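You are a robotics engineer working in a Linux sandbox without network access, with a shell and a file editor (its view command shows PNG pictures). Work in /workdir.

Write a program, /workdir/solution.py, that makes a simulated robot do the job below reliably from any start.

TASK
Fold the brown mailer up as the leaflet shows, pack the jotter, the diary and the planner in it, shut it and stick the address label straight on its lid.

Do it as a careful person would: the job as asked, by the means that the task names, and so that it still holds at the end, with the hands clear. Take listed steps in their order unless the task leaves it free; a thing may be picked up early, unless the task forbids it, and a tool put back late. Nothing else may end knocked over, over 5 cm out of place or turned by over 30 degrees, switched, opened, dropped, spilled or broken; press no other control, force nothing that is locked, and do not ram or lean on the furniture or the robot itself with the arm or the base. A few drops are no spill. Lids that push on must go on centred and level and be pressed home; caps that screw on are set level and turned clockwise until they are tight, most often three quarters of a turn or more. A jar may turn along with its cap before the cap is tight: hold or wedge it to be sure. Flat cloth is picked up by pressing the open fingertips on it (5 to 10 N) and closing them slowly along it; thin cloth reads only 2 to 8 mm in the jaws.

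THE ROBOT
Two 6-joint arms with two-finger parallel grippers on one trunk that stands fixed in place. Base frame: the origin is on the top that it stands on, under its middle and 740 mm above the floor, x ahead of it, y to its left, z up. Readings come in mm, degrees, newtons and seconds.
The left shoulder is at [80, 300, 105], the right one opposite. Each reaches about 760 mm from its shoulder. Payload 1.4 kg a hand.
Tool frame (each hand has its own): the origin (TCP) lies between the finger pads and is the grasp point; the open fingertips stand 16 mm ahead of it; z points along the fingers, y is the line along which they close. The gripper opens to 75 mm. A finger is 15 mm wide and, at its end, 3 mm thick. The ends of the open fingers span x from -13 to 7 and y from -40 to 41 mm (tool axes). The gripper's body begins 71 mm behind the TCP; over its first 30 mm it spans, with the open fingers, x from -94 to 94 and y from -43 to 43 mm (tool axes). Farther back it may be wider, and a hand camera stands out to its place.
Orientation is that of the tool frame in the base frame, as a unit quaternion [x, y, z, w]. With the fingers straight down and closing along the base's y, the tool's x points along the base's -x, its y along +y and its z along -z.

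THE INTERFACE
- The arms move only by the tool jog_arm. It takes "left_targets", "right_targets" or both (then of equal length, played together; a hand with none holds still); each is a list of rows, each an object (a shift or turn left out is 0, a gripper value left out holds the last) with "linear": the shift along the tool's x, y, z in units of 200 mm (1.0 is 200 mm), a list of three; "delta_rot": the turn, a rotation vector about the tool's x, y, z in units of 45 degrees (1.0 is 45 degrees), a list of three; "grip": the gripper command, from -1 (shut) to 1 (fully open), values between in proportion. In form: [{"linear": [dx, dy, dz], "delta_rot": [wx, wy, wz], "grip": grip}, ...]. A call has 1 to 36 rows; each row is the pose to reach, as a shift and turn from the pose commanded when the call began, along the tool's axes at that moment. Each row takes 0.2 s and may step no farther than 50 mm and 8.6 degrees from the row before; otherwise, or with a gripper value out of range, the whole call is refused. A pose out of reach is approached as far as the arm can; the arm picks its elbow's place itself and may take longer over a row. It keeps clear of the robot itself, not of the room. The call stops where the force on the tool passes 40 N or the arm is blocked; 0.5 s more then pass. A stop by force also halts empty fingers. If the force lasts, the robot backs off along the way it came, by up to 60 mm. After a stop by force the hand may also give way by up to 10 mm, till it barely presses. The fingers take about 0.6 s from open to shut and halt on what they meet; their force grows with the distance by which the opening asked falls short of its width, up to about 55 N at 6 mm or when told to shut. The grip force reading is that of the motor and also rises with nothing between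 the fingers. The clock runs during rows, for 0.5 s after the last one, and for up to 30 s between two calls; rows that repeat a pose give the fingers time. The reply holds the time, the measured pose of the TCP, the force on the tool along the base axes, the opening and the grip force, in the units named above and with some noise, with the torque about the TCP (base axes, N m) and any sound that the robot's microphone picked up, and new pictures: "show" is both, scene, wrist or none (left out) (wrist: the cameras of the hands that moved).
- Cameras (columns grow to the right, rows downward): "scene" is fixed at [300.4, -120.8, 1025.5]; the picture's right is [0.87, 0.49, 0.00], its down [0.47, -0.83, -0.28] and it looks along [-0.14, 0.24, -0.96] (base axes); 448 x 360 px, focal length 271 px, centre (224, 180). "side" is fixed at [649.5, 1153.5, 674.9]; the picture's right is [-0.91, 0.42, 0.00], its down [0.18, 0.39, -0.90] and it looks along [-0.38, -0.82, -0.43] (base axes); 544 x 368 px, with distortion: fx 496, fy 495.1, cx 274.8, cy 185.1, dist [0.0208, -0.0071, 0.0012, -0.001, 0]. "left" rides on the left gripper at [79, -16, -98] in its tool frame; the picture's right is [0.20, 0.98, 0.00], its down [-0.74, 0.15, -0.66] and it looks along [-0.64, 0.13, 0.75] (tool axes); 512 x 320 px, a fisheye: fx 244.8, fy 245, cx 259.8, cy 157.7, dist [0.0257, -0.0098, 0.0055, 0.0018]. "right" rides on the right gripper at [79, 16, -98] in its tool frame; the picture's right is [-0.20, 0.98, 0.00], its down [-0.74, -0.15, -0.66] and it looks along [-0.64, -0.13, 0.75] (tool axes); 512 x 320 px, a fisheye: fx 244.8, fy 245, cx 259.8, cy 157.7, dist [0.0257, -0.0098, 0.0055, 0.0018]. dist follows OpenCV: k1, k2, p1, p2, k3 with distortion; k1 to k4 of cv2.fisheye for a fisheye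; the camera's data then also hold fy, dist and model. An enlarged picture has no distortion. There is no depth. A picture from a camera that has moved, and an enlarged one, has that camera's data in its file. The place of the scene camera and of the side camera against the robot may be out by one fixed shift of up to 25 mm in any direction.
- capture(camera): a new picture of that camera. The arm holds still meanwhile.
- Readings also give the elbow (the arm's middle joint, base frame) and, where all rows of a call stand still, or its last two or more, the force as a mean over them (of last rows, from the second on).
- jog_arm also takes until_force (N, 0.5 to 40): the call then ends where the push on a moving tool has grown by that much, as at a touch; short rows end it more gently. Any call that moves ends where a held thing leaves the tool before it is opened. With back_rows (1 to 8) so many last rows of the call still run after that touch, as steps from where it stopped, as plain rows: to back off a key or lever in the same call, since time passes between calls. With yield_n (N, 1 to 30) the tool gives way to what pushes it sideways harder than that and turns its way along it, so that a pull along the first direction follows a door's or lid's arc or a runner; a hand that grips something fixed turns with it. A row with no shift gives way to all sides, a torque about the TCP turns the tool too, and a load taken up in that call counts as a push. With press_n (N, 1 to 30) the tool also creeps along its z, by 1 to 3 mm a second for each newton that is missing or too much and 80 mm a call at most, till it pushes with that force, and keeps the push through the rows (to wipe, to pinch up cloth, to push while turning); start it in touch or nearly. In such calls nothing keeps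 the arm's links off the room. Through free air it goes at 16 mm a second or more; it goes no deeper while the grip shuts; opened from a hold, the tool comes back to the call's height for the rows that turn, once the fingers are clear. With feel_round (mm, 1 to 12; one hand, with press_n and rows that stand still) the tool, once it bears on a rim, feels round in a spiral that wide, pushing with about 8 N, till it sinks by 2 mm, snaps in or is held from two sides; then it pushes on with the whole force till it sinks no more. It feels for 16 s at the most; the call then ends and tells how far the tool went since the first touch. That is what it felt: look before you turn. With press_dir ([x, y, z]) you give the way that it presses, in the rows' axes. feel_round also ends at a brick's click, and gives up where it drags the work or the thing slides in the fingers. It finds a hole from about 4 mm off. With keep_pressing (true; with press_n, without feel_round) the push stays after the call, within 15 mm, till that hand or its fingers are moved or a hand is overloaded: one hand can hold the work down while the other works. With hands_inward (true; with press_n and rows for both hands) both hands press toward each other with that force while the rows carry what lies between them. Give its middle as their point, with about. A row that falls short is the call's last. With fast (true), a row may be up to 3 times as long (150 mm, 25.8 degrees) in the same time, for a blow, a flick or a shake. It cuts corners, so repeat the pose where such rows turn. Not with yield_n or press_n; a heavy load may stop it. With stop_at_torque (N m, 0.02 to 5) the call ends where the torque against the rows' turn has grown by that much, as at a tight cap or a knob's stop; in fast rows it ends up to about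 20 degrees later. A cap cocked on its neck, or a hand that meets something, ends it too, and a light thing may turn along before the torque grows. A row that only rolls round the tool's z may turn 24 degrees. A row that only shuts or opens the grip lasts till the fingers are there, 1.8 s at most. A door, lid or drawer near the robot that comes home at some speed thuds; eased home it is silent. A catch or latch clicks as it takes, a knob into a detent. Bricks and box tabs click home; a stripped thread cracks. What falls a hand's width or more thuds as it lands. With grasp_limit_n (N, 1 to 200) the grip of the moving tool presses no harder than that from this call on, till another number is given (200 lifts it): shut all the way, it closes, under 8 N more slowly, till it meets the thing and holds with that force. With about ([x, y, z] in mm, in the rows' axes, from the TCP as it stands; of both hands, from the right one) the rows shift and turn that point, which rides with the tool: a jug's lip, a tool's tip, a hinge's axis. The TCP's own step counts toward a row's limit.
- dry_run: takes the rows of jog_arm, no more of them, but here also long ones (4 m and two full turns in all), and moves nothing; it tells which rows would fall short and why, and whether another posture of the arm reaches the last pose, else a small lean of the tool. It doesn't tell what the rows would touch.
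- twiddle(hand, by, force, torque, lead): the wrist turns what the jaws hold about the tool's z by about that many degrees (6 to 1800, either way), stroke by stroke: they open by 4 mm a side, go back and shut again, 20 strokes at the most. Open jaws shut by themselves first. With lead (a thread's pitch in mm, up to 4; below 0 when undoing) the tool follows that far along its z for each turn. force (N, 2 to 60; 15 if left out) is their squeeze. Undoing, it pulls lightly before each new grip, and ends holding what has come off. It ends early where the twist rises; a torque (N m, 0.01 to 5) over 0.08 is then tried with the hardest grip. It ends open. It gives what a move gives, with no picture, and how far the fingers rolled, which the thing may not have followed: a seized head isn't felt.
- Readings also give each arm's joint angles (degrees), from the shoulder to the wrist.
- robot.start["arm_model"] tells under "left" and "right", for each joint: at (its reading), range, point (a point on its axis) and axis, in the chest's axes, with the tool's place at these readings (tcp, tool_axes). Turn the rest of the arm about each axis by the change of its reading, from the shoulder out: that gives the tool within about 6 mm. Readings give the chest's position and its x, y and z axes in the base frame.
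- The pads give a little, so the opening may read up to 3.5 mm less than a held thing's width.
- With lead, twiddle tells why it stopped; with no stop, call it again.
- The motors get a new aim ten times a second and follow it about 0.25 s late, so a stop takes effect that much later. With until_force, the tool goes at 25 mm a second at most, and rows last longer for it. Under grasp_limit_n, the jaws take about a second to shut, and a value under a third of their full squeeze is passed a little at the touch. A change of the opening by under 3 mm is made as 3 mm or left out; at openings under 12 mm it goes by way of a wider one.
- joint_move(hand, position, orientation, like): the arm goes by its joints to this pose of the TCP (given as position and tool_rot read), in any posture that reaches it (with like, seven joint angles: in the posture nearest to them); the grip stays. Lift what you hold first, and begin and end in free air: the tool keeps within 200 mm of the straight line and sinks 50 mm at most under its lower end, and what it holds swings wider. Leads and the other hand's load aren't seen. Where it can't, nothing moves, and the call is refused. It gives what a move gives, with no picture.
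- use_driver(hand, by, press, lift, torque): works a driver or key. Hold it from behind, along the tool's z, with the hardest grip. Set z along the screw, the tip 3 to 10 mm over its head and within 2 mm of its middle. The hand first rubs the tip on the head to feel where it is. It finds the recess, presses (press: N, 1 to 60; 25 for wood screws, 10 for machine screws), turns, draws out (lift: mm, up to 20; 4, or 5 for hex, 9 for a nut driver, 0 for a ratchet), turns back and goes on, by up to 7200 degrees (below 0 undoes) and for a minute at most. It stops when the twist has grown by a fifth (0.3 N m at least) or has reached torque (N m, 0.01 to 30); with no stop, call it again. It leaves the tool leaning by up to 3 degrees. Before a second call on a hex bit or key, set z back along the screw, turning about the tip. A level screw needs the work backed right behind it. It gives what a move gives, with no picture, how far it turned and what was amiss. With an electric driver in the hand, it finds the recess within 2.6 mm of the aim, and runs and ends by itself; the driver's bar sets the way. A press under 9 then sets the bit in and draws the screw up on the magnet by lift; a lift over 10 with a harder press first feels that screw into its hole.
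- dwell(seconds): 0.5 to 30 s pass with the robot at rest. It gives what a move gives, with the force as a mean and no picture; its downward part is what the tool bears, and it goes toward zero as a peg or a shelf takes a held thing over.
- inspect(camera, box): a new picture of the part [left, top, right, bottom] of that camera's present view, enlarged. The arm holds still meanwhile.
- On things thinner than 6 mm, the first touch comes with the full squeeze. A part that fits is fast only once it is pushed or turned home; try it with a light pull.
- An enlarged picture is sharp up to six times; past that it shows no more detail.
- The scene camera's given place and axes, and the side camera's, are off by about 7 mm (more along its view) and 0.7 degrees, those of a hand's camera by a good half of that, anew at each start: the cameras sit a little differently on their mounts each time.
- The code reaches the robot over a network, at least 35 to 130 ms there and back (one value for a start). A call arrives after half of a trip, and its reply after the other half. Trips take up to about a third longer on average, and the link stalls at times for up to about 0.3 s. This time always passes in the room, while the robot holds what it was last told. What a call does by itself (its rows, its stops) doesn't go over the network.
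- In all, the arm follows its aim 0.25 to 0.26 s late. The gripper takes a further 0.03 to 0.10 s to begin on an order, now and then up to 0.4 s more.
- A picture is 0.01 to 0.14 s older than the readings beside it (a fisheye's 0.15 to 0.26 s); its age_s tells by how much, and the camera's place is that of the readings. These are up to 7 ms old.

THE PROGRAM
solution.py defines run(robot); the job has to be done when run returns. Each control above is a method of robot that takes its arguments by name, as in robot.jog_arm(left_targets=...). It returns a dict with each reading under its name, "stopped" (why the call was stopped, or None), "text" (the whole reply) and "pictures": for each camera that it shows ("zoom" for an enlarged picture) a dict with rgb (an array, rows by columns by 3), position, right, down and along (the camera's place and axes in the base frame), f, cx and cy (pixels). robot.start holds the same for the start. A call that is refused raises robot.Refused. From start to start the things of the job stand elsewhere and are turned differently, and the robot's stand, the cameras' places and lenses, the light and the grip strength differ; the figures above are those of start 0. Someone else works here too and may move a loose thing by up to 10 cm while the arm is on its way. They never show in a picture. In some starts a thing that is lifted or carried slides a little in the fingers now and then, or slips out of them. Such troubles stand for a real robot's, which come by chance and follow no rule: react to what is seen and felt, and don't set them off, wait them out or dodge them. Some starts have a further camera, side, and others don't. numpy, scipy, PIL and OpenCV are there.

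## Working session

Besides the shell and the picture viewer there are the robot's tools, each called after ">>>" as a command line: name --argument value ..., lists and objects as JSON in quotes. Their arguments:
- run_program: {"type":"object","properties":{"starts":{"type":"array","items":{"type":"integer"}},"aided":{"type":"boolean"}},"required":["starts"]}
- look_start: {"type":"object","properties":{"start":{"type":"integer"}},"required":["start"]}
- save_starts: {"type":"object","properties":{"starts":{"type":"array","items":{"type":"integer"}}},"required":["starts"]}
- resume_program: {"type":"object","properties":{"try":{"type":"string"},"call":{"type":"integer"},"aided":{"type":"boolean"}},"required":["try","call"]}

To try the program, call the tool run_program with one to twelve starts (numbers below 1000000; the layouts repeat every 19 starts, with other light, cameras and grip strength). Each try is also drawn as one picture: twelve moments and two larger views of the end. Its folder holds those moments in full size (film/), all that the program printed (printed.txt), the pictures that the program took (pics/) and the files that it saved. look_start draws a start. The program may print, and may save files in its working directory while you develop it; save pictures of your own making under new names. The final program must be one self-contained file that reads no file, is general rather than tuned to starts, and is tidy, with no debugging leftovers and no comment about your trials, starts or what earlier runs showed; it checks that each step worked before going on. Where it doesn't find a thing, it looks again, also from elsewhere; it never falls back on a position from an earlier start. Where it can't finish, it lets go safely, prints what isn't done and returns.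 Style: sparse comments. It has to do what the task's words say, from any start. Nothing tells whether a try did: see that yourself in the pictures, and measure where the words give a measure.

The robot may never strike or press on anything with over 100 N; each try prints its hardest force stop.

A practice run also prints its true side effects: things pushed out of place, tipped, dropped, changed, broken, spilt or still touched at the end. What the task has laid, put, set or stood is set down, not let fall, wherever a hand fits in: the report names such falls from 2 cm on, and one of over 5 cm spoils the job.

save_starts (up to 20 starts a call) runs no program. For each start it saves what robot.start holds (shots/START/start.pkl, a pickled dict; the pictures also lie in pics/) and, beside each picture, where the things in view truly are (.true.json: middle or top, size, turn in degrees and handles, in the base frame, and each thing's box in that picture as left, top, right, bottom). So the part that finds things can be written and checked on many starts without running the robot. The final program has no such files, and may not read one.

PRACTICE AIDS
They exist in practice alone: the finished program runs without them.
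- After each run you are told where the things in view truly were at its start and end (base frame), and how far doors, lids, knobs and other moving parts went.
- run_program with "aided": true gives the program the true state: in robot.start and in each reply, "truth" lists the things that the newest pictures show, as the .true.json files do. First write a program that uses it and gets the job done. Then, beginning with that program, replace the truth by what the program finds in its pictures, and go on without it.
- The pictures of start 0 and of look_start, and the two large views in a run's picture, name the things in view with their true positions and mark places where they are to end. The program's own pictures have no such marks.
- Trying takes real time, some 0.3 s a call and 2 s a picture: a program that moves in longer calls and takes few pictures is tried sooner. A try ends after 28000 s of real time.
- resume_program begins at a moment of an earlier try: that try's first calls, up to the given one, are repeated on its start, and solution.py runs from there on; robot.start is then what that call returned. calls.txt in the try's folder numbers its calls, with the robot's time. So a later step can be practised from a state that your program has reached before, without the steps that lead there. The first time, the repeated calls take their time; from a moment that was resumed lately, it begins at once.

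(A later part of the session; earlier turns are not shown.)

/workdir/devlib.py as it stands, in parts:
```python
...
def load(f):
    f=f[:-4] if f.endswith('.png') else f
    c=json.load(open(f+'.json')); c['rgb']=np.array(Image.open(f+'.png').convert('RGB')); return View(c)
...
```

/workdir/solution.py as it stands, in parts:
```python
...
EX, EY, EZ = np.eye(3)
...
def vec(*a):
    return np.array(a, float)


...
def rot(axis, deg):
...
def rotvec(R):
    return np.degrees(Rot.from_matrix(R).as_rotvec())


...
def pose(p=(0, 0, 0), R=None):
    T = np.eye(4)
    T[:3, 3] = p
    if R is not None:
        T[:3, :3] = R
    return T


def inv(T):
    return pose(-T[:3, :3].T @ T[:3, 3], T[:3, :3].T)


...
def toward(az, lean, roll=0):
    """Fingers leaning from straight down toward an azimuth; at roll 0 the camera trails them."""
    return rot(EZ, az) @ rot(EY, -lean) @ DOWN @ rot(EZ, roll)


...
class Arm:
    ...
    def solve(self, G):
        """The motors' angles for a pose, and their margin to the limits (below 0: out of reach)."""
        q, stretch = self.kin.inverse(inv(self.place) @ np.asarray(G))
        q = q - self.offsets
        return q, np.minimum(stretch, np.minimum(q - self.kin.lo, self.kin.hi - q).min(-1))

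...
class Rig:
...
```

```bash
cd /workdir && cat src/camera.py src/fit.py src/match.py src/eyes.py
```

```text
def log_colour(rgb):
    """Red over green, green over blue, and brightness, all as logarithms."""
    f = np.log(cv2.GaussianBlur(np.asarray(rgb, np.float32), (0, 0), 0.8) + 8)
    return np.dstack([f[..., 0] - f[..., 1], f[..., 1] - f[..., 2], f[..., 1]])


def colour_cast(rgb):
    tints = log_colour(rgb)[..., :2].reshape(-1, 2)
    grey = np.zeros(2)
    for reach in (0.16, 0.1, 0.06):
        grey = np.median(tints[np.linalg.norm(tints - grey, axis=1) < reach], 0)
    return grey


class View:
    """A picture with its camera. T takes camera axes (right, down, along) to the base frame."""

    def __init__(self, pic, grey=(0, 0)):
        self.rgb = np.asarray(pic['rgb'])
        axes = np.column_stack([pic['right'], pic['down'], pic['along']])
        self.T = self.given = pose(pic['position'], Rot.from_matrix(axes).as_matrix())
        self.f = vec(pic['f'], pic.get('fy', pic['f']))
        self.c = vec(pic['cx'], pic['cy']) - 0.5
        self.model, self.dist = pic.get('model'), pic.get('dist')
        colour = log_colour(self.rgb)
        self.tint, self.light = colour[..., :2] - np.float32(grey), np.ascontiguousarray(colour[..., 2])
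        self.brown = self.tint @ np.float32(BROWN / (BROWN @ BROWN))
        astray = np.abs(self.tint @ np.float32(unit(BROWN[::-1] * (1, -1))))
        self.card = np.clip(np.minimum((self.brown - 0.35) / 0.35, (0.11 - astray) / 0.04), 0, 1)
        self.clear = (self.rgb.max(2) > 14).astype(np.float32)

    def project(self, P, T=None):
        p = apply(inv(self.T if T is None else T), P)
        x, y, z = p[..., 0], p[..., 1], p[..., 2]
        if self.model == 'fisheye':
            r = np.hypot(x, y) + 1e-9
            a = np.minimum(np.arctan2(r, z), 1.6)
            k = a * (1 + sum(d * a ** (2 * i + 2) for i, d in enumerate(self.dist))) / r
            u, v = k * x, k * y
        else:
            u, v = x / np.maximum(z, 1), y / np.maximum(z, 1)
        return np.stack([u, v], -1) * self.f + self.c

    def sample(self, image, uv):
        uv = np.clip(uv, -1e4, 1e4).astype(np.float32)
        flat = uv.reshape(-1, uv.shape[-2], 2)
        return cv2.remap(image, flat[..., 0], flat[..., 1], cv2.INTER_LINEAR).reshape(uv.shape[:-1] + image.shape[2:])

    def hide(self, balls):
        """Marks what lies behind the balls as not seen."""
        turn = np.linspace(0, 2 * math.pi, 12, endpoint=False)[:, None]
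        for *centre, r in balls:
            ray = centre - self.T[:3, 3]
            if ray @ self.T[:3, 2] > r:
                a = unit(np.cross(ray, self.T[:3, 0]))
                ring = centre + r * (np.cos(turn) * a + np.sin(turn) * np.cross(unit(ray), a))
                cv2.fillConvexPoly(self.clear, np.clip(self.project(ring), -5e3, 5e3).round().astype(np.int32), 0)
def silhouette(view, C, M, folds, shrink):
    """The mailer as the camera at C would see it, in a picture made so many times smaller."""
    h, w = view.card.shape
    image = np.zeros((h, w), np.uint8)
    for name, T in panel_poses(M, folds).items():
        uv = np.clip(view.project(apply(T, CORNERS[name]), C), -2e3, 2e3)
        cv2.fillPoly(image, [np.round(uv * 16).astype(np.int32)], 255, cv2.LINE_AA, 4)
    return reduced(image, shrink).astype(np.float32) / 255


def reduced(image, shrink):
    return cv2.resize(image, None, fx=1 / shrink, fy=1 / shrink, interpolation=cv2.INTER_AREA)


def align(view, state, n, blurs=(20, 10, 4)):
    """Lays the silhouette on the brown in the picture. state(u) gives camera, mailer and folds for n unit errors."""
    u = np.zeros(n)
    for blur in blurs:
        shrink = max(2, blur // 2)
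        card, clear = reduced(view.card, shrink), reduced(view.clear, shrink)

        def errors(u):
            image = (silhouette(view, *state(u), shrink) - card) * clear
            return np.r_[cv2.GaussianBlur(image, (0, 0), blur / shrink).ravel() * shrink / 8, 0.5 * u]

        u = descend(errors, u, 8, 0.05 + blur / 100)
    return u


def descend(errors, u, rounds, step):
    e = errors(u)
    for _ in range(rounds):
        J = np.column_stack([(errors(u + d) - e) / step for d in step * np.eye(len(u))])
        move = -np.linalg.solve(J.T @ J, J.T @ e)
        trials = [(errors(u + k * move), k) for k in (0.5, 1, 2)]
        better, k = min(trials, key=lambda t: t[0] @ t[0])
        if better @ better >= e @ e:
            break
        u, e = u + k * move, better
        if np.abs(k * move).max() < 0.02:
            break
    return u


def overlap(view, C, M, folds):
    """How much of the mailer's silhouette is in sight, and how much of that is brown."""
    model = silhouette(view, C, M, folds, 2)
    seen = model * reduced(view.clear, 2)
    return seen.sum() / (model.sum() + 1), (seen * reduced(view.card, 2)).sum() / (seen.sum() + 1)


def first_card(poses, eye, P):
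    """How far beyond each point the ray from the eye first meets card: below 0 in front of it, inf for none."""
    rays = P - eye
    length = np.linalg.norm(rays, axis=1)
    nearest = np.full(len(P), np.inf)
    for name, T in poses.items():
        e, d = apply(inv(T), eye), rays @ T[:3, :3]
        t = (CARD / 2 - e[2]) / np.where(np.abs(d[:, 2]) < 1e-6, 1e-6, d[:, 2])
        hit = inside(PANELS[name][3], e + t[:, None] * d) & (t > 0)
        nearest = np.where(hit, np.minimum(nearest, (t - 1) * length), nearest)
    return nearest


class Edges:
    """The mailer's outline against what is not card, as expected in a view and as found there."""

    def __init__(self, view, C, M, folds, reach):
        self.view, eye, poses = view, C[:3, 3], panel_poses(M, folds)
        local, owner, P, N, along = [], [], [], [], []
        for i, (name, T) in enumerate(poses.items()):
            points, normals, _ = RIMS[name]
            e = apply(inv(T), eye)
            points = points + np.outer((((e - points) * normals).sum(1) > 0) != (e[2] > CARD / 2), CARD * EZ)
            local.append(points)
            owner += [i] * len(points)
            P.append(apply(T, points))
            N.append(normals @ T[:3, :3].T)
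            along.append(np.cross(normals, EZ) @ T[:3, :3].T)
        local, owner, P, N, along = np.vstack(local), np.array(owner), np.vstack(P), np.vstack(N), np.vstack(along)
        out = np.cross(along, P - eye)
        out *= (np.sign((out * N).sum(1)) / np.linalg.norm(out, axis=1))[:, None]
        keep = np.isinf(first_card(poses, eye, P + 2.5 * out)) & np.isinf(first_card(poses, eye, P + 6 * out))
        keep &= np.isfinite(first_card(poses, eye, P - 5 * out))
        uv = view.project(P, C)
        n = view.project(P + along, C) - uv
        n = n[:, ::-1] * (1, -1) / (np.linalg.norm(n, axis=1)[:, None] + 1e-9)
        scale = ((view.project(P + out, C) - uv) * n).sum(1)
        n *= np.sign(scale)[:, None]
        keep &= view.sample(view.clear, uv[:, None] + np.array([-4, 0, 4])[:, None] * n[:, None]).min(1) > 0.9
        self.expected, t = int(keep.sum()), np.arange(-reach - 2, reach + 2.1, 0.5)
        line = uv[:, None] + t[:, None] * n[:, None]
        brown = np.clip(view.sample(view.brown, line), -0.2, 1.3)
        drop, t = (brown[:, :-8] - brown[:, 8:]) * (view.sample(view.clear, line[:, 4:-4]) > 0.9), t[4:-4]
        at = (drop * (1 - 0.3 * (t / reach) ** 2)).argmax(1)
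        peak = drop[np.arange(len(at)), at]
        weight = np.maximum(drop - 0.6 * peak[:, None], 0) * (np.abs(t - t[at, None]) < 3) + 1e-9
        keep &= peak > 0.35
        self.found = (uv + ((weight * t).sum(1) / weight.sum(1))[:, None] * n)[keep]
        self.local, self.owner, self.normals, self.scale = local[keep], owner[keep], n[keep], np.abs(scale[keep])

    def errors(self, C, poses):
        """In pixels."""
        T = np.array(list(poses.values()))[self.owner]
        P = np.einsum('nij,nj->ni', T[:, :3, :3], self.local) + T[:, :3, 3]
        return ((self.view.project(P, C) - self.found) * self.normals).sum(1)


def tamed(e, scale):
    return np.sign(e) * scale * np.sqrt(np.log1p((e / scale) ** 2))


def refine(view, state, u, reaches=(8, 4, 3)):
    for reach in reaches:
        edges = Edges(view, *state(u), reach)

        def errors(u):
            C, M, folds = state(u)
            return np.r_[tamed(edges.errors(C, panel_poses(M, folds)), reach / 4) / 2, u]

        u = descend(errors, u, 5, 0.002)
    C, M, folds = state(u)
    edges.good = int((np.abs(edges.errors(C, panel_poses(M, folds))) < 1.3).sum())
    return u, edges


def nudged(T, u):
    return pose(T[:3, 3] + u[:3], from_rotvec(u[3:]) @ T[:3, :3])
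BOOK = vec(54, 85, 16)
COVERS = {'jotter': (-0.35, 0.32), 'diary': (0.36, 0.30), 'planner': (0.35, -0.23)}
SPINE = (0.1, -0.4)
LABEL = (-40, 40, -29, 29)
FEEDER = (-103, 14, -59, 59)


def match(view, image, plane, inner, outer, reach, yaws, step, holes):
    """The pose in the plane at which the image is highest in the inner rectangle over the rest of the outer ones."""
    def grid(half):
        t = np.arange(-math.ceil(half / step), math.ceil(half / step) + 1) * float(step)
        return np.stack([*np.meshgrid(t, t, indexing='ij'), np.zeros((len(t), len(t)))], -1)

    def cover(P, x0, x1, y0, y1):
        depth = np.minimum(np.minimum(P[..., 0] - x0, x1 - P[..., 0]), np.minimum(P[..., 1] - y0, y1 - P[..., 1]))
        return np.clip(depth / step + 0.5, 0, 1).astype(np.float32)

    def mean(mask):
        visible = cv2.matchTemplate(seen, mask, cv2.TM_CCORR)
        return cv2.matchTemplate(values, mask, cv2.TM_CCORR) / np.maximum(visible, 1), visible / mask.sum()

    near, places = grid(1.3 * np.abs(outer).max()), grid(reach)
    uv = view.project(apply(plane, grid(near.max() + places.max())))
    seen = view.sample(view.clear, uv)
    values = cv2.morphologyEx(view.sample(np.float32(image), uv), cv2.MORPH_CLOSE, np.ones((int(holes / step) | 1,) * 2)) * seen
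    best = -9, None
    for yaw in yaws:
        P = near @ rot(EZ, yaw)
        mask = cover(P, *inner)
        (high, a), (low, b) = mean(mask), mean(np.max([cover(P, *r) for r in outer], 0) - mask)
        score = np.where((a > 0.65) & (b > 0.4), high - low, -9)
        at = np.unravel_index(score.argmax(), score.shape)
        if score[at] > best[0]:
            best = score[at], plane @ flat_pose(*places[at][:2], yaw)
    return best


def likeness(view, tint):
    along = view.tint @ np.float32(unit(tint))
    across = np.abs(view.tint @ np.float32(unit(tint)[::-1] * (1, -1)))
    return np.clip(np.minimum((along - 0.18) / 0.12, (0.45 * along - across) / 0.05), 0, 1)


def spot_book(view, name, near, reach):
    """The book's pose within reach of the given one, or None."""
    cover = likeness(view, COVERS[name])
    if name == 'diary':
        cover *= np.clip((view.tint[..., 0] - 0.24) / 0.08, 0, 1)
    image, top = np.maximum(cover, 0.7 * likeness(view, SPINE)), pose((0, 0, 13))
    T = near @ top
    for reach, yaws, step in ((reach, range(0, 180, 10), 4), (8, range(-10, 11, 2), 1.5)):
        score, T = match(view, image, T, (-27, 27, -43, 43), [(-35, 35, -51, 51)], reach, yaws, step, 30)
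        spot_book.score = score
        if score < 0.3:
            return None
    return T @ inv(top)


def spot_label(view, near, reach, turn, outer, contrast):
    """The white label, on its feeder or on whatever else is darker."""
    T = near
    for reach, yaws, step in ((reach, range(-turn, turn + 1, 6), 4), (8, range(-6, 7), 1)):
        score, T = match(view, view.light, T, LABEL, outer + [(-46, 46, -35, 35)], reach, yaws, step, 10)
        spot_label.score = score
        if score < contrast:
            return None
        outer = []
    return T
ARM_ERRORS = np.array([1, 1.5, 1.5, 2, 3, 4, 7, 7, 5, 0.5, 0.8, 3, 3, 7, 0.4, 0.4, 0.4])
SCENE_ERRORS = vec(15, 15, 18, 0.7, 0.7, 0.7)


class Eyes:
    def __init__(self, rig):
        self.rig, pictures = rig, rig.start['pictures']
        self.grey = {name: colour_cast(pic['rgb']) for name, pic in pictures.items()}
        self.wide, self.scene_fix = View(pictures['scene']), np.eye(4)
        self.cameras = {arm: inv(arm.shown) @ View(pictures[arm.side]).T for arm in rig.arms}
        self.fixed = np.vstack([[(0, 0, 10, 58)], [(0, 0, z, 38) for z in range(30, 800, 35)], *rig.columns.values()])

    def scene(self, points=None, border=25):
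        """The scene camera's picture, enlarged around the points."""
        if points is None:
            pic = self.rig.call('capture', camera='scene')['pictures']['scene']
        else:
            uv = self.wide.project(points, self.scene_fix @ self.wide.T)
            size = vec(*self.wide.card.shape[::-1])
            half = size * np.clip(((np.ptp(uv, axis=0) + border * self.wide.f / 500) / size).max(), 1 / 6, 1) / 2
            centre = np.clip((uv.min(0) + uv.max(0)) / 2, half, size - half)
            box = np.r_[centre - half, centre + half].round().astype(int).tolist()
            pic = self.rig.call('inspect', camera='scene', box=box)['pictures']['zoom']
        view = View(pic, self.grey['scene'])
        view.T = self.scene_fix @ view.given
        view.hide(np.vstack([self.fixed] + [arm.balls() + (0, 0, 0, 8) for arm in self.rig.arms]))
        return view

    def hand(self, arm):
        view = View(self.rig.call('capture', camera=arm.side)['pictures'][arm.side], self.grey[arm.side])
        view.arm, view.q, view.T = arm, arm.q, self.camera(arm, arm.q)
        own = moved(arm.T, hand_balls(arm.side, arm.opening)[:26]) + (0, 0, 0, 3)
        view.hide(np.vstack([self.fixed, own, arm.other.balls() + (0, 0, 0, 8)]))
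        return view

    def camera(self, arm, q):
        return arm.forward(q) @ self.cameras[arm] @ arm.mount

    def viewpoints(self, arm, M, count):
        """Postures, as unlike as may be, in which the hand camera looks down at the blank."""
        angles = np.random.default_rng(0).uniform((0, 0, 0, 200, -70, -70), (360, 65, 360, 400, 70, 70), (20000, 6))
        C = np.tile(np.eye(4), (len(angles), 1, 1))
        C[:, :3, :3] = Rot.from_euler('ZYZ', angles[:, :3], degrees=True).as_matrix() @ DOWN
        C[:, :3, 3] = M[:3, 3] + np.c_[angles[:, 4:], np.zeros(len(C))] - angles[:, 3:4] * C[:, :3, 2]
        T = C @ inv(self.cameras[arm])
        q, margin = arm.solve(T)
        q = q[(margin > 8) & (T[:, 2, 3] > 70) & (T[:, 2, 2] < 0) & (T[:, 0, 3] > 170) & (C[:, 2, 3] > 150)][:400]
        q = q[arm.clearance(q, self.rig.solids()) > 38]
        picked = [arm.q]
        for _ in range(min(count, len(q))):
            picked.append(q[np.linalg.norm((q[:, None] - picked) * (2, 1, 1, 1, 1, 0.5), axis=2).min(1).argmax()])
        todo, at = picked[1:], arm.q
        while todo:
            at = todo.pop(int(np.argmin([np.linalg.norm((p - at) * arm.SPEED) for p in todo])))
            yield arm.forward(at)

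    def adjust(self, M, scene, sights, u):
        """Fits the errors of both arms and of the cameras so that all pictures of the flat blank agree."""
        def take(u):
            for arm, p in zip(self.rig.arms, u[:34].reshape(2, -1) * ARM_ERRORS):
                arm.offsets, arm.mount = p[:6], pose(p[11:14], from_rotvec(p[14:]))
                arm.place = pose(arm.kin.foot + p[6:9], from_rotvec((*p[9:11], 0))) @ pose(-arm.kin.foot)
            self.scene_fix = nudged(scene.view.given, u[34:40] * SCENE_ERRORS) @ inv(scene.view.given)
            return M @ flat_pose(*u[40:] * self.freedom)

        def errors(u):
            poses = dict.fromkeys(PANELS, take(u))
            parts = [e.errors(self.camera(e.view.arm, e.view.q), poses) for e in sights]
            return np.concatenate([tamed(e, 2) / 5 for e in parts]
                                  + [tamed(scene.errors(self.scene_fix @ scene.view.given, poses), 1) / 1.5, u])

        u = descend(errors, u, 12, 0.002)
        return u, take(u)

    freedom = vec(50, 50, 10)

    def table_edge(self, views):
        """Where, ahead of the robot, all pictures show a straight border in the table's plane."""
        xs, ys = np.arange(280.0, 480.0), np.arange(-250.0, 500.0, 5)
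        best = []
        for slant in np.linspace(-0.024, 0.024, 9):
            grid = np.stack(np.broadcast_arrays(xs[:, None] + slant * (ys - 100), ys, 0.0), -1)
            score = np.zeros(len(xs) - 4)
            for view in views:
                uv = view.project(grid)
                light, seen = view.sample(view.light, uv), view.sample(view.clear * (view.card < 0.3), uv) > 0.9
                step = np.clip(light[4:] - light[:-4], -0.15, 0.15) * (seen[4:] & seen[:-4])
                score += np.abs(step.reshape(len(score), -1, 10).sum(2)).sum(1)
            best.append(((score - np.median(score)).max(), xs[score.argmax() + 2]))
        return max(best)[1]
```

```bash
cd /workdir && cat src/dev.py src/dev2.py mk.py devlib.py lg.sh
```

```text
import pickle, io, os, time


class Recorder:
    def __init__(self, robot):
        self.r = robot
        self.start = robot.start
        self.Refused = robot.Refused
        self.log = [('start', {}, self.slim(robot.start))]
        self.last = robot.start
        self.n = 0
        self.out = open('log.txt', 'w')

    def slim(self, r):
        r = dict(r)
        if r.get('pictures'):
            r['pictures'] = {c: {k: v for k, v in p.items() if k != 'rgb'} for c, p in r['pictures'].items()}
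        return r

    def __getattr__(self, name):
        def call(**kw):
            self.n += 1
            r = getattr(self.r, name)(**kw)
            self.log.append((name, kw, self.slim(r)))
            self.last = r
            return r
        return call

    def say(self, *a):
        print(f'[{self.n + OFFSET}]', *[np.round(x, 1).tolist() if isinstance(x, np.ndarray) else round(x, 1) if isinstance(x, float) else x for x in a], file=self.out, flush=True)

    def close(self):
        pickle.dump(self.log, open('log.pkl', 'wb'))
        self.out.close()


def short_truth(r):
    out = []
    for t in r.get('truth', []):
        n = t['name']
        if n == 'brown mailer':
            out.insert(0, f"M{[int(v) for v in t['centre']]} yaw{t['yaw']:.0f} tilt{t['tilt']}")
        elif n.startswith('brown mailer') and 'now' in t:
            if abs(t['now']) > 0.6:
                out.append(''.join(w[0] for w in n.split()[2:]).upper() + f"={t['now']:.0f}")
    return ' '.join(out)
import base64, traceback
TRUE_NAMES = {'front wall': 'front', 'back wall': 'back', 'lid': 'lid', 'tuck': 'tuck', 'lid tuck': 'tuck', 'tuck flap': 'tuck'}
for _w, _s in (('right', '+'), ('left', '-')):
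    for _a, _b in (('front ear', 'front ear'), ('back ear', 'back ear'), ('outer wall', 'outer'), ('wall top', 'top'), ('inner wall', 'inner'), ('lid wing', 'wing')):
        TRUE_NAMES[f'{_w} {_a}'] = _b + _s


def true_state(truth, M0, folds0):
    folds, lines, centre, yaw = dict(folds0), [], None, None
    for t in truth:
        n = t['name']
        if n == 'brown mailer':
            centre, yaw = np.array(t['centre']), t['yaw'] - 90
        elif n.startswith('brown mailer') and 'now' in t:
            k = TRUE_NAMES.get(n[13:]) or ('tuck' if 'tuck' in n else 'lid')
            folds[k] = t['now']
            lines.append((k, np.array(t['pivot']), np.array(t['axis'])))

    seen = [l[0] for l in lines]
    hidden = sorted({PANELS[k][0] for k in seen} | {PANELS[PANELS[k][0]][0] for k in seen if PANELS[k][0] != 'base'} - {'base'})
    hidden = [k for k in hidden if k not in seen and k != 'base']
    start = np.array([folds.get(k, 0.0) for k in hidden])

    def make(p):
        folds.update(zip(hidden, start + p[6:]))
        return pose(p[:3], from_rotvec(p[3:6]) @ M0[:3, :3])

    def errors(p):
        M = make(p)
        P = panel_poses(M, folds)
        out = [0.01 * (p[:3] - M0[:3, 3]), 0.01 * p[3:6], 0.03 * p[6:]]
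        if centre is not None:
            out.append(apply(M, (0, 0, 1.5)) - centre)
        for k, pivot, axis in lines:
            parent, point, a, _ = PANELS[k]
            a = P[parent][:3, :3] @ a
            out += [np.cross(apply(P[parent], (*point, 1.5)) - pivot, a), 80 * (a - axis)]
        return np.concatenate(out)
    fit = least_squares(errors, np.r_[M0[:3, 3], np.full(3 + len(hidden), 0.01)], loss='soft_l1')
    return make(fit.x), folds, seen + hidden



def brief(folds, names=None):
    return ' '.join(f"{''.join(w[0] for w in k.split())}{k[-1] if k[-1] in '+-' else ''}={v:.0f}".replace('t=', 'tk=') for k, v in folds.items() if abs(v) > 2 and (names is None or k in names))


def where(M):
    tilt = rotvec(level(M)[:3, :3].T @ M[:3, :3])
    return f'({M[0, 3]:.0f},{M[1, 3]:.0f},{M[2, 3]:.0f}) {wrap(yaw_of(M)):.0f} t{tilt[0]:.0f},{tilt[1]:.0f}'


class DevJob(Job):
    def __init__(self, robot):
        self.say, self.shots, self.gauge = robot.say, [], np.eye(4)
        super().__init__(robot)

    def note(self, *a):
        self.say('#', *a)

    def call(self, name, **kw):
        r = super().call(name, **kw)
        if r.get('truth'):
            self.truth = r['truth']
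        if name in ('jog_arm', 'joint_move'):
            extra = {k[:20]: str(v)[:90] for k, v in r.items() if not k.startswith(('left_', 'right_', 'stops so', 'stopped in', 'chest', 'text', 'truth', 'pictures', 'clock', 'left joints', 'right joints')) and v}
            for h in self.arms:
                if h.side + '_targets' in kw or kw.get('hand') == h.side:
                    self.say('!' if extra else h.side[0], r['clock'], np.round(h.T[:3, 3]).astype(int), 'e', np.round(h.T[:3, 3] - h.goal[:3, 3]).astype(int), round(gap(h.T, h.goal)[1]), 'F', np.round(h.force).astype(int), 'o', h.opening, extra or '')
        return r

    def thing(self, name):
        return next((t for t in self.truth if t['name'] == name), None)

    def survey(self):
        super().survey()
        self.eyes.scene()
        t = self.thing('brown mailer')
        self.gauge = self.M @ inv(flat_pose(*t['centre'][:2], t['yaw'] - 90))
        self.note('gauge', where(self.gauge))

    def book_error(self, name, T):
        t = self.thing(name)
        return t and T is not None and where(inv(self.gauge @ flat_pose(*t['centre'][:2], t['yaw'])) @ T)

    def label_error(self):
        t = self.thing('address label')
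        return t and where(inv(self.gauge @ flat_pose(*t['centre'][:2], t['yaw'] - 90, 75)) @ self.label)

    def look(self, *free, tilted=False):
        P = np.vstack([apply(T, CORNERS[n]) for n, T in panel_poses(self.M, self.folds).items()])
        view = self.eyes.scene(P)
        before = self.M, dict(self.folds)
        M, folds, names = true_state(self.truth, inv(self.gauge) @ self.M, self.folds)
        self.M, self.folds = self.gauge @ M, folds
        self.note('look', self.robot.n + OFFSET + 1, 'was', where(before[0]), 'is', where(self.M), brief(folds, names))
        self.shots.append(dict(n=self.robot.n + OFFSET + 1, stage=self.stage, T=view.T, clear=np.packbits(view.clear > .5), grey=self.eyes.grey['scene'], before=before, M=self.M, folds=dict(folds), names=names, free=free, tilted=tilted))

    KEEP = ('offsets', 'place', 'mount', 'told', 'goal', 'load', 'shown', 'q', 'opening', 'force')

    def state(self):
        own = {k: v for k, v in self.__dict__.items() if k not in ('robot', 'start', 'left', 'right', 'arms', 'eyes', 'say', 'shots', 'reply', 'truth')}
        return pickle.dumps((own, [{k: getattr(a, k) for k in self.KEEP} for a in self.arms], self.eyes.scene_fix))

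    def restore(self, data):
        own, arms, self.eyes.scene_fix = pickle.loads(data)
        self.__dict__.update(own)
        for a, d in zip(self.arms, arms):
            a.__dict__.update(d)


def run(robot):
    rec = Recorder(robot)
    saved, job = {}, None
    if RESUME:
        rec.start = pickle.loads(base64.b64decode(FIRST))
        for p in rec.start['pictures'].values():
            p['rgb'] = cv2.imdecode(p['rgb'], 1)
    try:
        job = DevJob(rec)
        if RESUME:
            job.restore(base64.b64decode(RESUME))
        for i, (step, *args) in enumerate(job.steps()):
            if i < BEGIN:
                continue
            saved[i] = (rec.n + OFFSET, job.state())
            if i >= END:
                break
            job.stage = step.__name__ + str(args or '')
            rec.say('#### stage', i, job.stage)
            step(*args)
        else:
            saved[i + 1] = (rec.n + OFFSET, job.state())
    except Exception:
        rec.say('#', traceback.format_exc()[-500:])
        print('EXC')
    finally:
        first = {k: v for k, v in rec.start.items() if k != 'truth'}
        first['pictures'] = {c: {**p, 'rgb': cv2.imencode('.jpg', np.asarray(p['rgb']))[1]} for c, p in first['pictures'].items()}
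        pickle.dump((saved, first, job.shots if job else []), open('ck.pkl', 'wb'))
        rec.close()
"""mk.py [end] | mk.py run begin [end] : dev build"""
import sys,pickle,base64,glob,py_compile
a=[x for x in sys.argv[1:] if not x.endswith('.py')]; extra=''.join('\n\n'+open(x).read() for x in sys.argv[1:] if x.endswith('.py'))
head='RESUME=FIRST=None; OFFSET=BEGIN=0; END=%d\n'%(int(a[0]) if len(a)==1 else 99)
if len(a)>=2:
    d=sorted(glob.glob(f'runs/{a[0]}*'))[-1]; saved,first,_=pickle.load(open(d+'/ck.pkl','rb')); n,state=saved[int(a[1])]
    head=f'RESUME={base64.b64encode(state)!r}\nFIRST={base64.b64encode(pickle.dumps(first))!r}\nOFFSET={n}; BEGIN={a[1]}; END={a[2] if len(a)>2 else 99}\n'
    print('try',d[5:],'call',n)
open('solution.py','w').write(head+'\n\n'.join(open(f'src/{f}.py').read() for f in 'base kin solids mailer camera fit match arm eyes job dev dev2'.split())+extra)
py_compile.compile('solution.py',doraise=True)
import json,pickle,glob,sys,os
from PIL import Image
for _f in ("base","kin","model","solids","mailer","camera","fit","match","arm","eyes","job","dev","dev2"): exec(open(f'/workdir/src/{_f}.py').read())
def load(f):
    f=f[:-4] if f.endswith('.png') else f
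    c=json.load(open(f+'.json')); c['rgb']=np.array(Image.open(f+'.png').convert('RGB')); return View(c)
def save(im,f='v/a.png'): Image.fromarray(im).save(f)
def tile(ims,cols):
    h=max(i.shape[0] for i in ims); w=max(i.shape[1] for i in ims)
    out=np.zeros((h*((len(ims)+cols-1)//cols),w*cols,3),'u1')
    for k,i in enumerate(ims): out[k//cols*h:k//cols*h+i.shape[0],k%cols*w:k%cols*w+i.shape[1]]=i if i.ndim==3 else i[...,None]
    return out
def truth0(i):
    T={}
    for f in glob.glob(f'/workdir/shots/{i}/pics/*.true.json'):
        for t in json.load(open(f))['things']: T.setdefault(t['name'],t)
    return T
def true_M(i):
    T=truth0(i); c=np.array(T['brown mailer']['centre'][:2]); return pose((*c,0),rot(EZ,T['brown mailer']['yaw']-90))
np.set_printoptions(precision=1,suppress=True,linewidth=200)
def overlay(v,C,M,folds,edges=None,k=1):
    im=(v.rgb*(0.6+0.4*v.clear[...,None])).astype('u1'); im=cv2.resize(im,None,fx=k,fy=k,interpolation=cv2.INTER_CUBIC)
    for n,T in panel_poses(M,folds).items():
        cv2.polylines(im,[np.round(((np.clip(v.project(apply(T,CORNERS[n]),C),-2e3,2e3)+.5)*k-.5)*16).astype('i4')],True,(0,255,255),1,cv2.LINE_AA,4)
    if edges is not None:
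        for a,b in (edges.found+.5)*k: cv2.circle(im,(int(a),int(b)),1,(255,0,0),-1)
    return im
def job_at(run, stage):
    """A job restored from a checkpoint, with no robot."""
    d=sorted(glob.glob(f'/workdir/runs/{run}*'))[-1]; saved,first,shots=pickle.load(open(d+'/ck.pkl','rb'))
    for p in first['pictures'].values(): p['rgb']=cv2.imdecode(p['rgb'],1)
    class R: start=first; say=print
    j=DevJob(R()); j.restore(saved[stage][1]); j.shots=shots; j.dir=d
    return j
def why(j, arm, G, opening=None, skip=()):
    """margin, and the nearest things"""
    q,m=arm.solve(G); b=arm.balls(q,opening); S=j.solids()
    names=['pole','rear','tall','table','low','feeder']+list(j.books)+list(PANELS)
    g=dict(zip(names,solid_gaps(S,b))); g['own']=ball_gap(b[:-15],j.columns[arm.side]); g['other']=ball_gap(b,arm.other.balls())
    return round(float(m)), [(k,round(float(v))) for k,v in sorted(g.items(),key=lambda t:t[1]) if k not in skip][:4]
#!/bin/bash
cd /workdir; for d in $(ls -d runs/${1:-$(ls runs | sort -V | tail -1 | cut -c1-3)}*); do echo $d; grep -v '^\[[0-9]*\] [lr] ' $d/log.txt | sed -E 's/look [0-9]+ was.* is /look /; s/[fb]e\+=-[0-9]+ //g; s/(fe|be|o)[+-]=(89|90) ?//g; s/i[+-]=(9[5-9]|10[0-3]) ?//g; s/t[+-]=(7[6-9]|8[0-4]) ?//g' | cut -c1-${W:-230}; done
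```

```bash
cd /workdir && cat > t_guard.py <<'EOF'
from devlib import *
import re
ev=[]
for f in sorted(glob.glob('runs/*/log.pkl')):
    try: L=pickle.load(open(f,'rb'))
    except Exception as e: continue
    n=0
    for i,(name,kw,r) in enumerate(L):
        if name not in('jog_arm','dry_run','joint_move'): continue
        t=r.get('text','')
        if 'meet' in t:
            ev.append((f,i,name,[ (k,v) for k,v in r.items() if k!='text' and 'meet' in str(v)+k]))
            n+=1
    if n: print(f,n)
for e in ev[:6]+ev[-8:]: print(e)
EOF
python3 - < t_guard.py | cut -c1-400
```

```text
runs/015_start9/log.pkl 2
runs/019_start9/log.pkl 2
runs/022_start9/log.pkl 1
runs/024_start10/log.pkl 7
runs/034_start1/log.pkl 1
runs/043_start1/log.pkl 2
runs/044_start1/log.pkl 1
runs/058_start8/log.pkl 4
runs/059_start13/log.pkl 31
runs/059_start8/log.pkl 242
('runs/015_start9/log.pkl', 55, 'jog_arm', [('left hand out of reach, approached as far as the arm can', "row 14 (row 14: the arm would meet the robot's body; short by 5.0 mm and 8.0 degrees)")])
('runs/015_start9/log.pkl', 58, 'jog_arm', [('left hand out of reach, approached as far as the arm can', "row 1 (row 1: the arm would meet the robot's body; short by 6.0 mm and 7.0 degrees)")])
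('runs/019_start9/log.pkl', 10, 'jog_arm', [('right hand out of reach, approached as far as the arm can', "row 1 (row 1: the arm would meet the robot's body; short by 3.0 mm and 0.0 degrees)")])
('runs/019_start9/log.pkl', 12, 'jog_arm', [('right hand out of reach, approached as far as the arm can', "row 3 (row 3: the arm would meet the robot's body; short by 12.0 mm and 0.0 degrees)")])
('runs/022_start9/log.pkl', 36, 'jog_arm', [('right hand out of reach, approached as far as the arm can', 'row 7 (row 7: the arm would meet the other arm; short by 3.0 mm and 3.0 degrees)')])
('runs/024_start10/log.pkl', 16, 'jog_arm', [('left hand out of reach, approached as far as the arm can', "row 13 (row 13: the arm would meet the robot's body; short by 8.0 mm and 3.0 degrees)")])
('runs/059_start8/log.pkl', 380, 'jog_arm', [('left hand out of reach, approached as far as the arm can', "row 1 (row 1: the arm would meet the robot's body; short by 31.0 mm and 0.0 degrees)")])
('runs/059_start8/log.pkl', 381, 'jog_arm', [('left hand out of reach, approached as far as the arm can', "row 1 (row 1: the arm would meet the robot's body; short by 43.0 mm and 0.0 degrees)")])
('runs/059_start8/log.pkl', 382, 'jog_arm', [('left hand out of reach, approached as far as the arm can', "row 1 (row 1: the arm would meet the robot's body; short by 39.0 mm and 0.0 degrees)")])
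('runs/059_start8/log.pkl', 383, 'jog_arm', [('left hand out of reach, approached as far as the arm can', "row 1 (row 1: the arm would meet the robot's body; short by 39.0 mm and 0.0 degrees)")])
('runs/059_start8/log.pkl', 384, 'jog_arm', [('left hand out of reach, approached as far as the arm can', "row 1 (row 1: the arm would meet the robot's body; short by 39.0 mm and 0.0 degrees)")])
('runs/059_start8/log.pkl', 385, 'jog_arm', [('left hand out of reach, approached as far as the arm can', "row 1 (row 1: the arm would meet the robot's body; short by 39.0 mm and 0.0 degrees)")])
('runs/059_start8/log.pkl', 386, 'jog_arm', [('left hand out of reach, approached as far as the arm can', "row 1 (row 1: the arm would meet the robot's body; short by 39.0 mm and 0.0 degrees)")])
('runs/059_start8/log.pkl', 387, 'jog_arm', [('left hand out of reach, approached as far as the arm can', "row 1 (row 1: the arm would meet the robot's body; short by 32.0 mm and 0.0 degrees)")])
```

```bash
cd /workdir && grep -l dry_run exp/*.py d*.py | head; cat > exp/g1.py <<'EOF'
def run(robot):
    rig = Rig(robot)
    rng = np.random.default_rng(1)
    out = []
    for k in range(260):
        arm = rig.arms[k % 2]
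        az = rng.uniform(-100, 125) * (1 if arm.side == 'right' else -1)
        for _ in range(100):
            z = rng.uniform(15, 150)
            R = toward(az + rng.uniform(-180, 180), abs(rng.normal()) * 20 if k % 4 < 3 else rng.uniform(30, 85), rng.uniform(-180, 180))
            path = [pose(arm.kin.foot + rot(EZ, az) @ vec(r, 0, z), R) for r in np.linspace(290, 80, 36)]
            q, m = arm.solve(path)
            if m[:22].min() > 3:
                break
        else:
            continue
        path = [P for P, ok in zip(path, np.cumprod(m > 3)) if ok]
        back = inv(arm.shown)
        rows = [{'linear': ((back @ P)[:3, 3] / 200).tolist(), 'delta_rot': (rotvec((back @ P)[:3, :3]) / 45).tolist()} for P in path]
        try:
            r = robot.dry_run(**{arm.side + '_targets': rows})
            out.append((arm.side, np.array(path), r['text']))
            if k < 3:
                print(r['text'][:900])
        except robot.Refused as e:
            print('refused', str(e)[:200])
    import pickle
    pickle.dump(out, open('guard.pkl', 'wb'))
EOF
cat src/{base,kin,solids,mailer,camera,fit,match,arm}.py exp/g1.py > solution.py
```

```text
(no output)
```

>>> run_program --starts '[8]' --aided true

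```text
start 8: the program ran to its end; ended at 15 s after 260 calls; force stops 0; side effects: none; picture: runs/060_start8/film.png
truly, at the start (base frame, mm): brown mailer middle [193.0, 184.0, 2.0], turned 98.0 degrees; jotter middle [260.0, -97.0, 8.0], turned 101.0 degrees; brown mailer inside top [189.0, 184.0, 3.0], turned 98.0 degrees; diary middle [144.0, -147.0, 8.0], turned 116.0 degrees; planner middle [15.0, -160.0, 8.0], turned 57.0 degrees; address label middle [156.0, 511.0, 75.0], turned 91.0 degrees; brown mailer right front ear middle [265.0, 317.0, 2.0], turned to -0.0 degrees (shut 90.0, open 0.0); brown mailer front wall middle [283.0, 197.0, 2.0], turned to 0.0 degrees (shut 90.0, open 0.0); spare roller middle [208.0, -300.0, 17.0], turned 90.0 degrees; brown mailer right outer wall middle [175.0, 314.0, 2.0], turned to -0.0 degrees (shut 90.0, open 0.0); brown mailer right wall top middle [170.0, 350.0, 2.0], turned to 0.0 degrees (shut 90.0, open 0.0); brown mailer left front ear middle [299.0, 77.0, 2.0], turned to -0.0 degrees (shut 90.0, open 0.0); brown mailer right inner wall middle [165.0, 385.0, 2.0], turned to 0.0 degrees (shut 90.0, open 0.0); nylon spacer middle [148.0, -450.0, 122.0], turned 90.0 degrees; worn roller middle [148.0, -450.0, 99.0], turned 90.0 degrees; nylon spacer middle [148.0, -450.0, 76.0], turned 90.0 degrees
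truly, at the end (base frame, mm): brown mailer middle [193.0, 184.0, 2.0], turned 98.0 degrees; jotter middle [260.0, -97.0, 8.0], turned 101.0 degrees; brown mailer inside top [189.0, 184.0, 3.0], turned 98.0 degrees; diary middle [144.0, -147.0, 8.0], turned 116.0 degrees; planner middle [15.0, -160.0, 8.0], turned 57.0 degrees; address label middle [156.0, 511.0, 75.0], turned 91.0 degrees; brown mailer right front ear middle [265.0, 317.0, 2.0], turned to -0.0 degrees (shut 90.0, open 0.0); brown mailer front wall middle [283.0, 197.0, 2.0], turned to 0.0 degrees (shut 90.0, open 0.0); spare roller middle [208.0, -300.0, 17.0], turned 90.0 degrees; brown mailer right outer wall middle [175.0, 314.0, 2.0], turned to -0.0 degrees (shut 90.0, open 0.0); brown mailer right wall top middle [170.0, 350.0, 2.0], turned to 0.0 degrees (shut 90.0, open 0.0); brown mailer left front ear middle [299.0, 77.0, 2.0], turned to -0.0 degrees (shut 90.0, open 0.0); brown mailer right inner wall middle [165.0, 385.0, 2.0], turned to 0.0 degrees (shut 90.0, open 0.0); nylon spacer middle [148.0, -450.0, 122.0], turned 90.0 degrees; worn roller middle [148.0, -450.0, 99.0], turned 90.0 degrees; nylon spacer middle [148.0, -450.0, 76.0], turned 90.0 degrees
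truly, parts that move: brown mailer right front ear turns from 90 (shut) to 0 (open) degrees: -0 at the start, -0 to -0 on the way, -0 at the end; brown mailer front wall turns from 90 (shut) to 0 (open) degrees: 0 at the start, 0 to 0 on the way, 0 at the end; brown mailer right outer wall turns from 90 (shut) to 0 (open) degrees: -0 at the start, -0 to -0 on the way, -0 at the end; brown mailer right wall top turns from 90 (shut) to 0 (open) degrees: 0 at the start, 0 to 0 on the way, 0 at the end; brown mailer left front ear turns from 90 (shut) to 0 (open) degrees: -0 at the start, -0 to -0 on the way, -0 at the end; brown mailer right inner wall turns from 90 (shut) to 0 (open) degrees: 0 at the start, 0 to 0 on the way, 0 at the end
left hand would fall short: row 30, 31, 32, 33, 34, 35, 36 (row 30: the arm would meet the robot's body; short by 5.0 mm and 0.0 degrees; no clear posture reaches the last pose from here)
right hand would fall short: row 1, 2, 3, 4, 5, 6, 7, 8, 9, 10, 11, 12, 13, 14, 15, 16, 17, 18, 19, 20, 21, 22, 23, 24, 25, 26, 27, 28, 29, 30, 31, 32, 33, 34 (row 1: joint 6 at its end (1 is at the shoulder); short by 220.0 mm and 84.0 degrees; no clear posture reaches the last pose from here)
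left hand would fall short: row 31, 32, 33, 34, 35, 36 (row 31: the arm would meet the robot's body; short by 5.0 mm and 0.0 degrees; no clear posture reaches the last pose from here; it does with the tool turned by [-15.0, -2.0, 0.0] degrees about the base axes)
```

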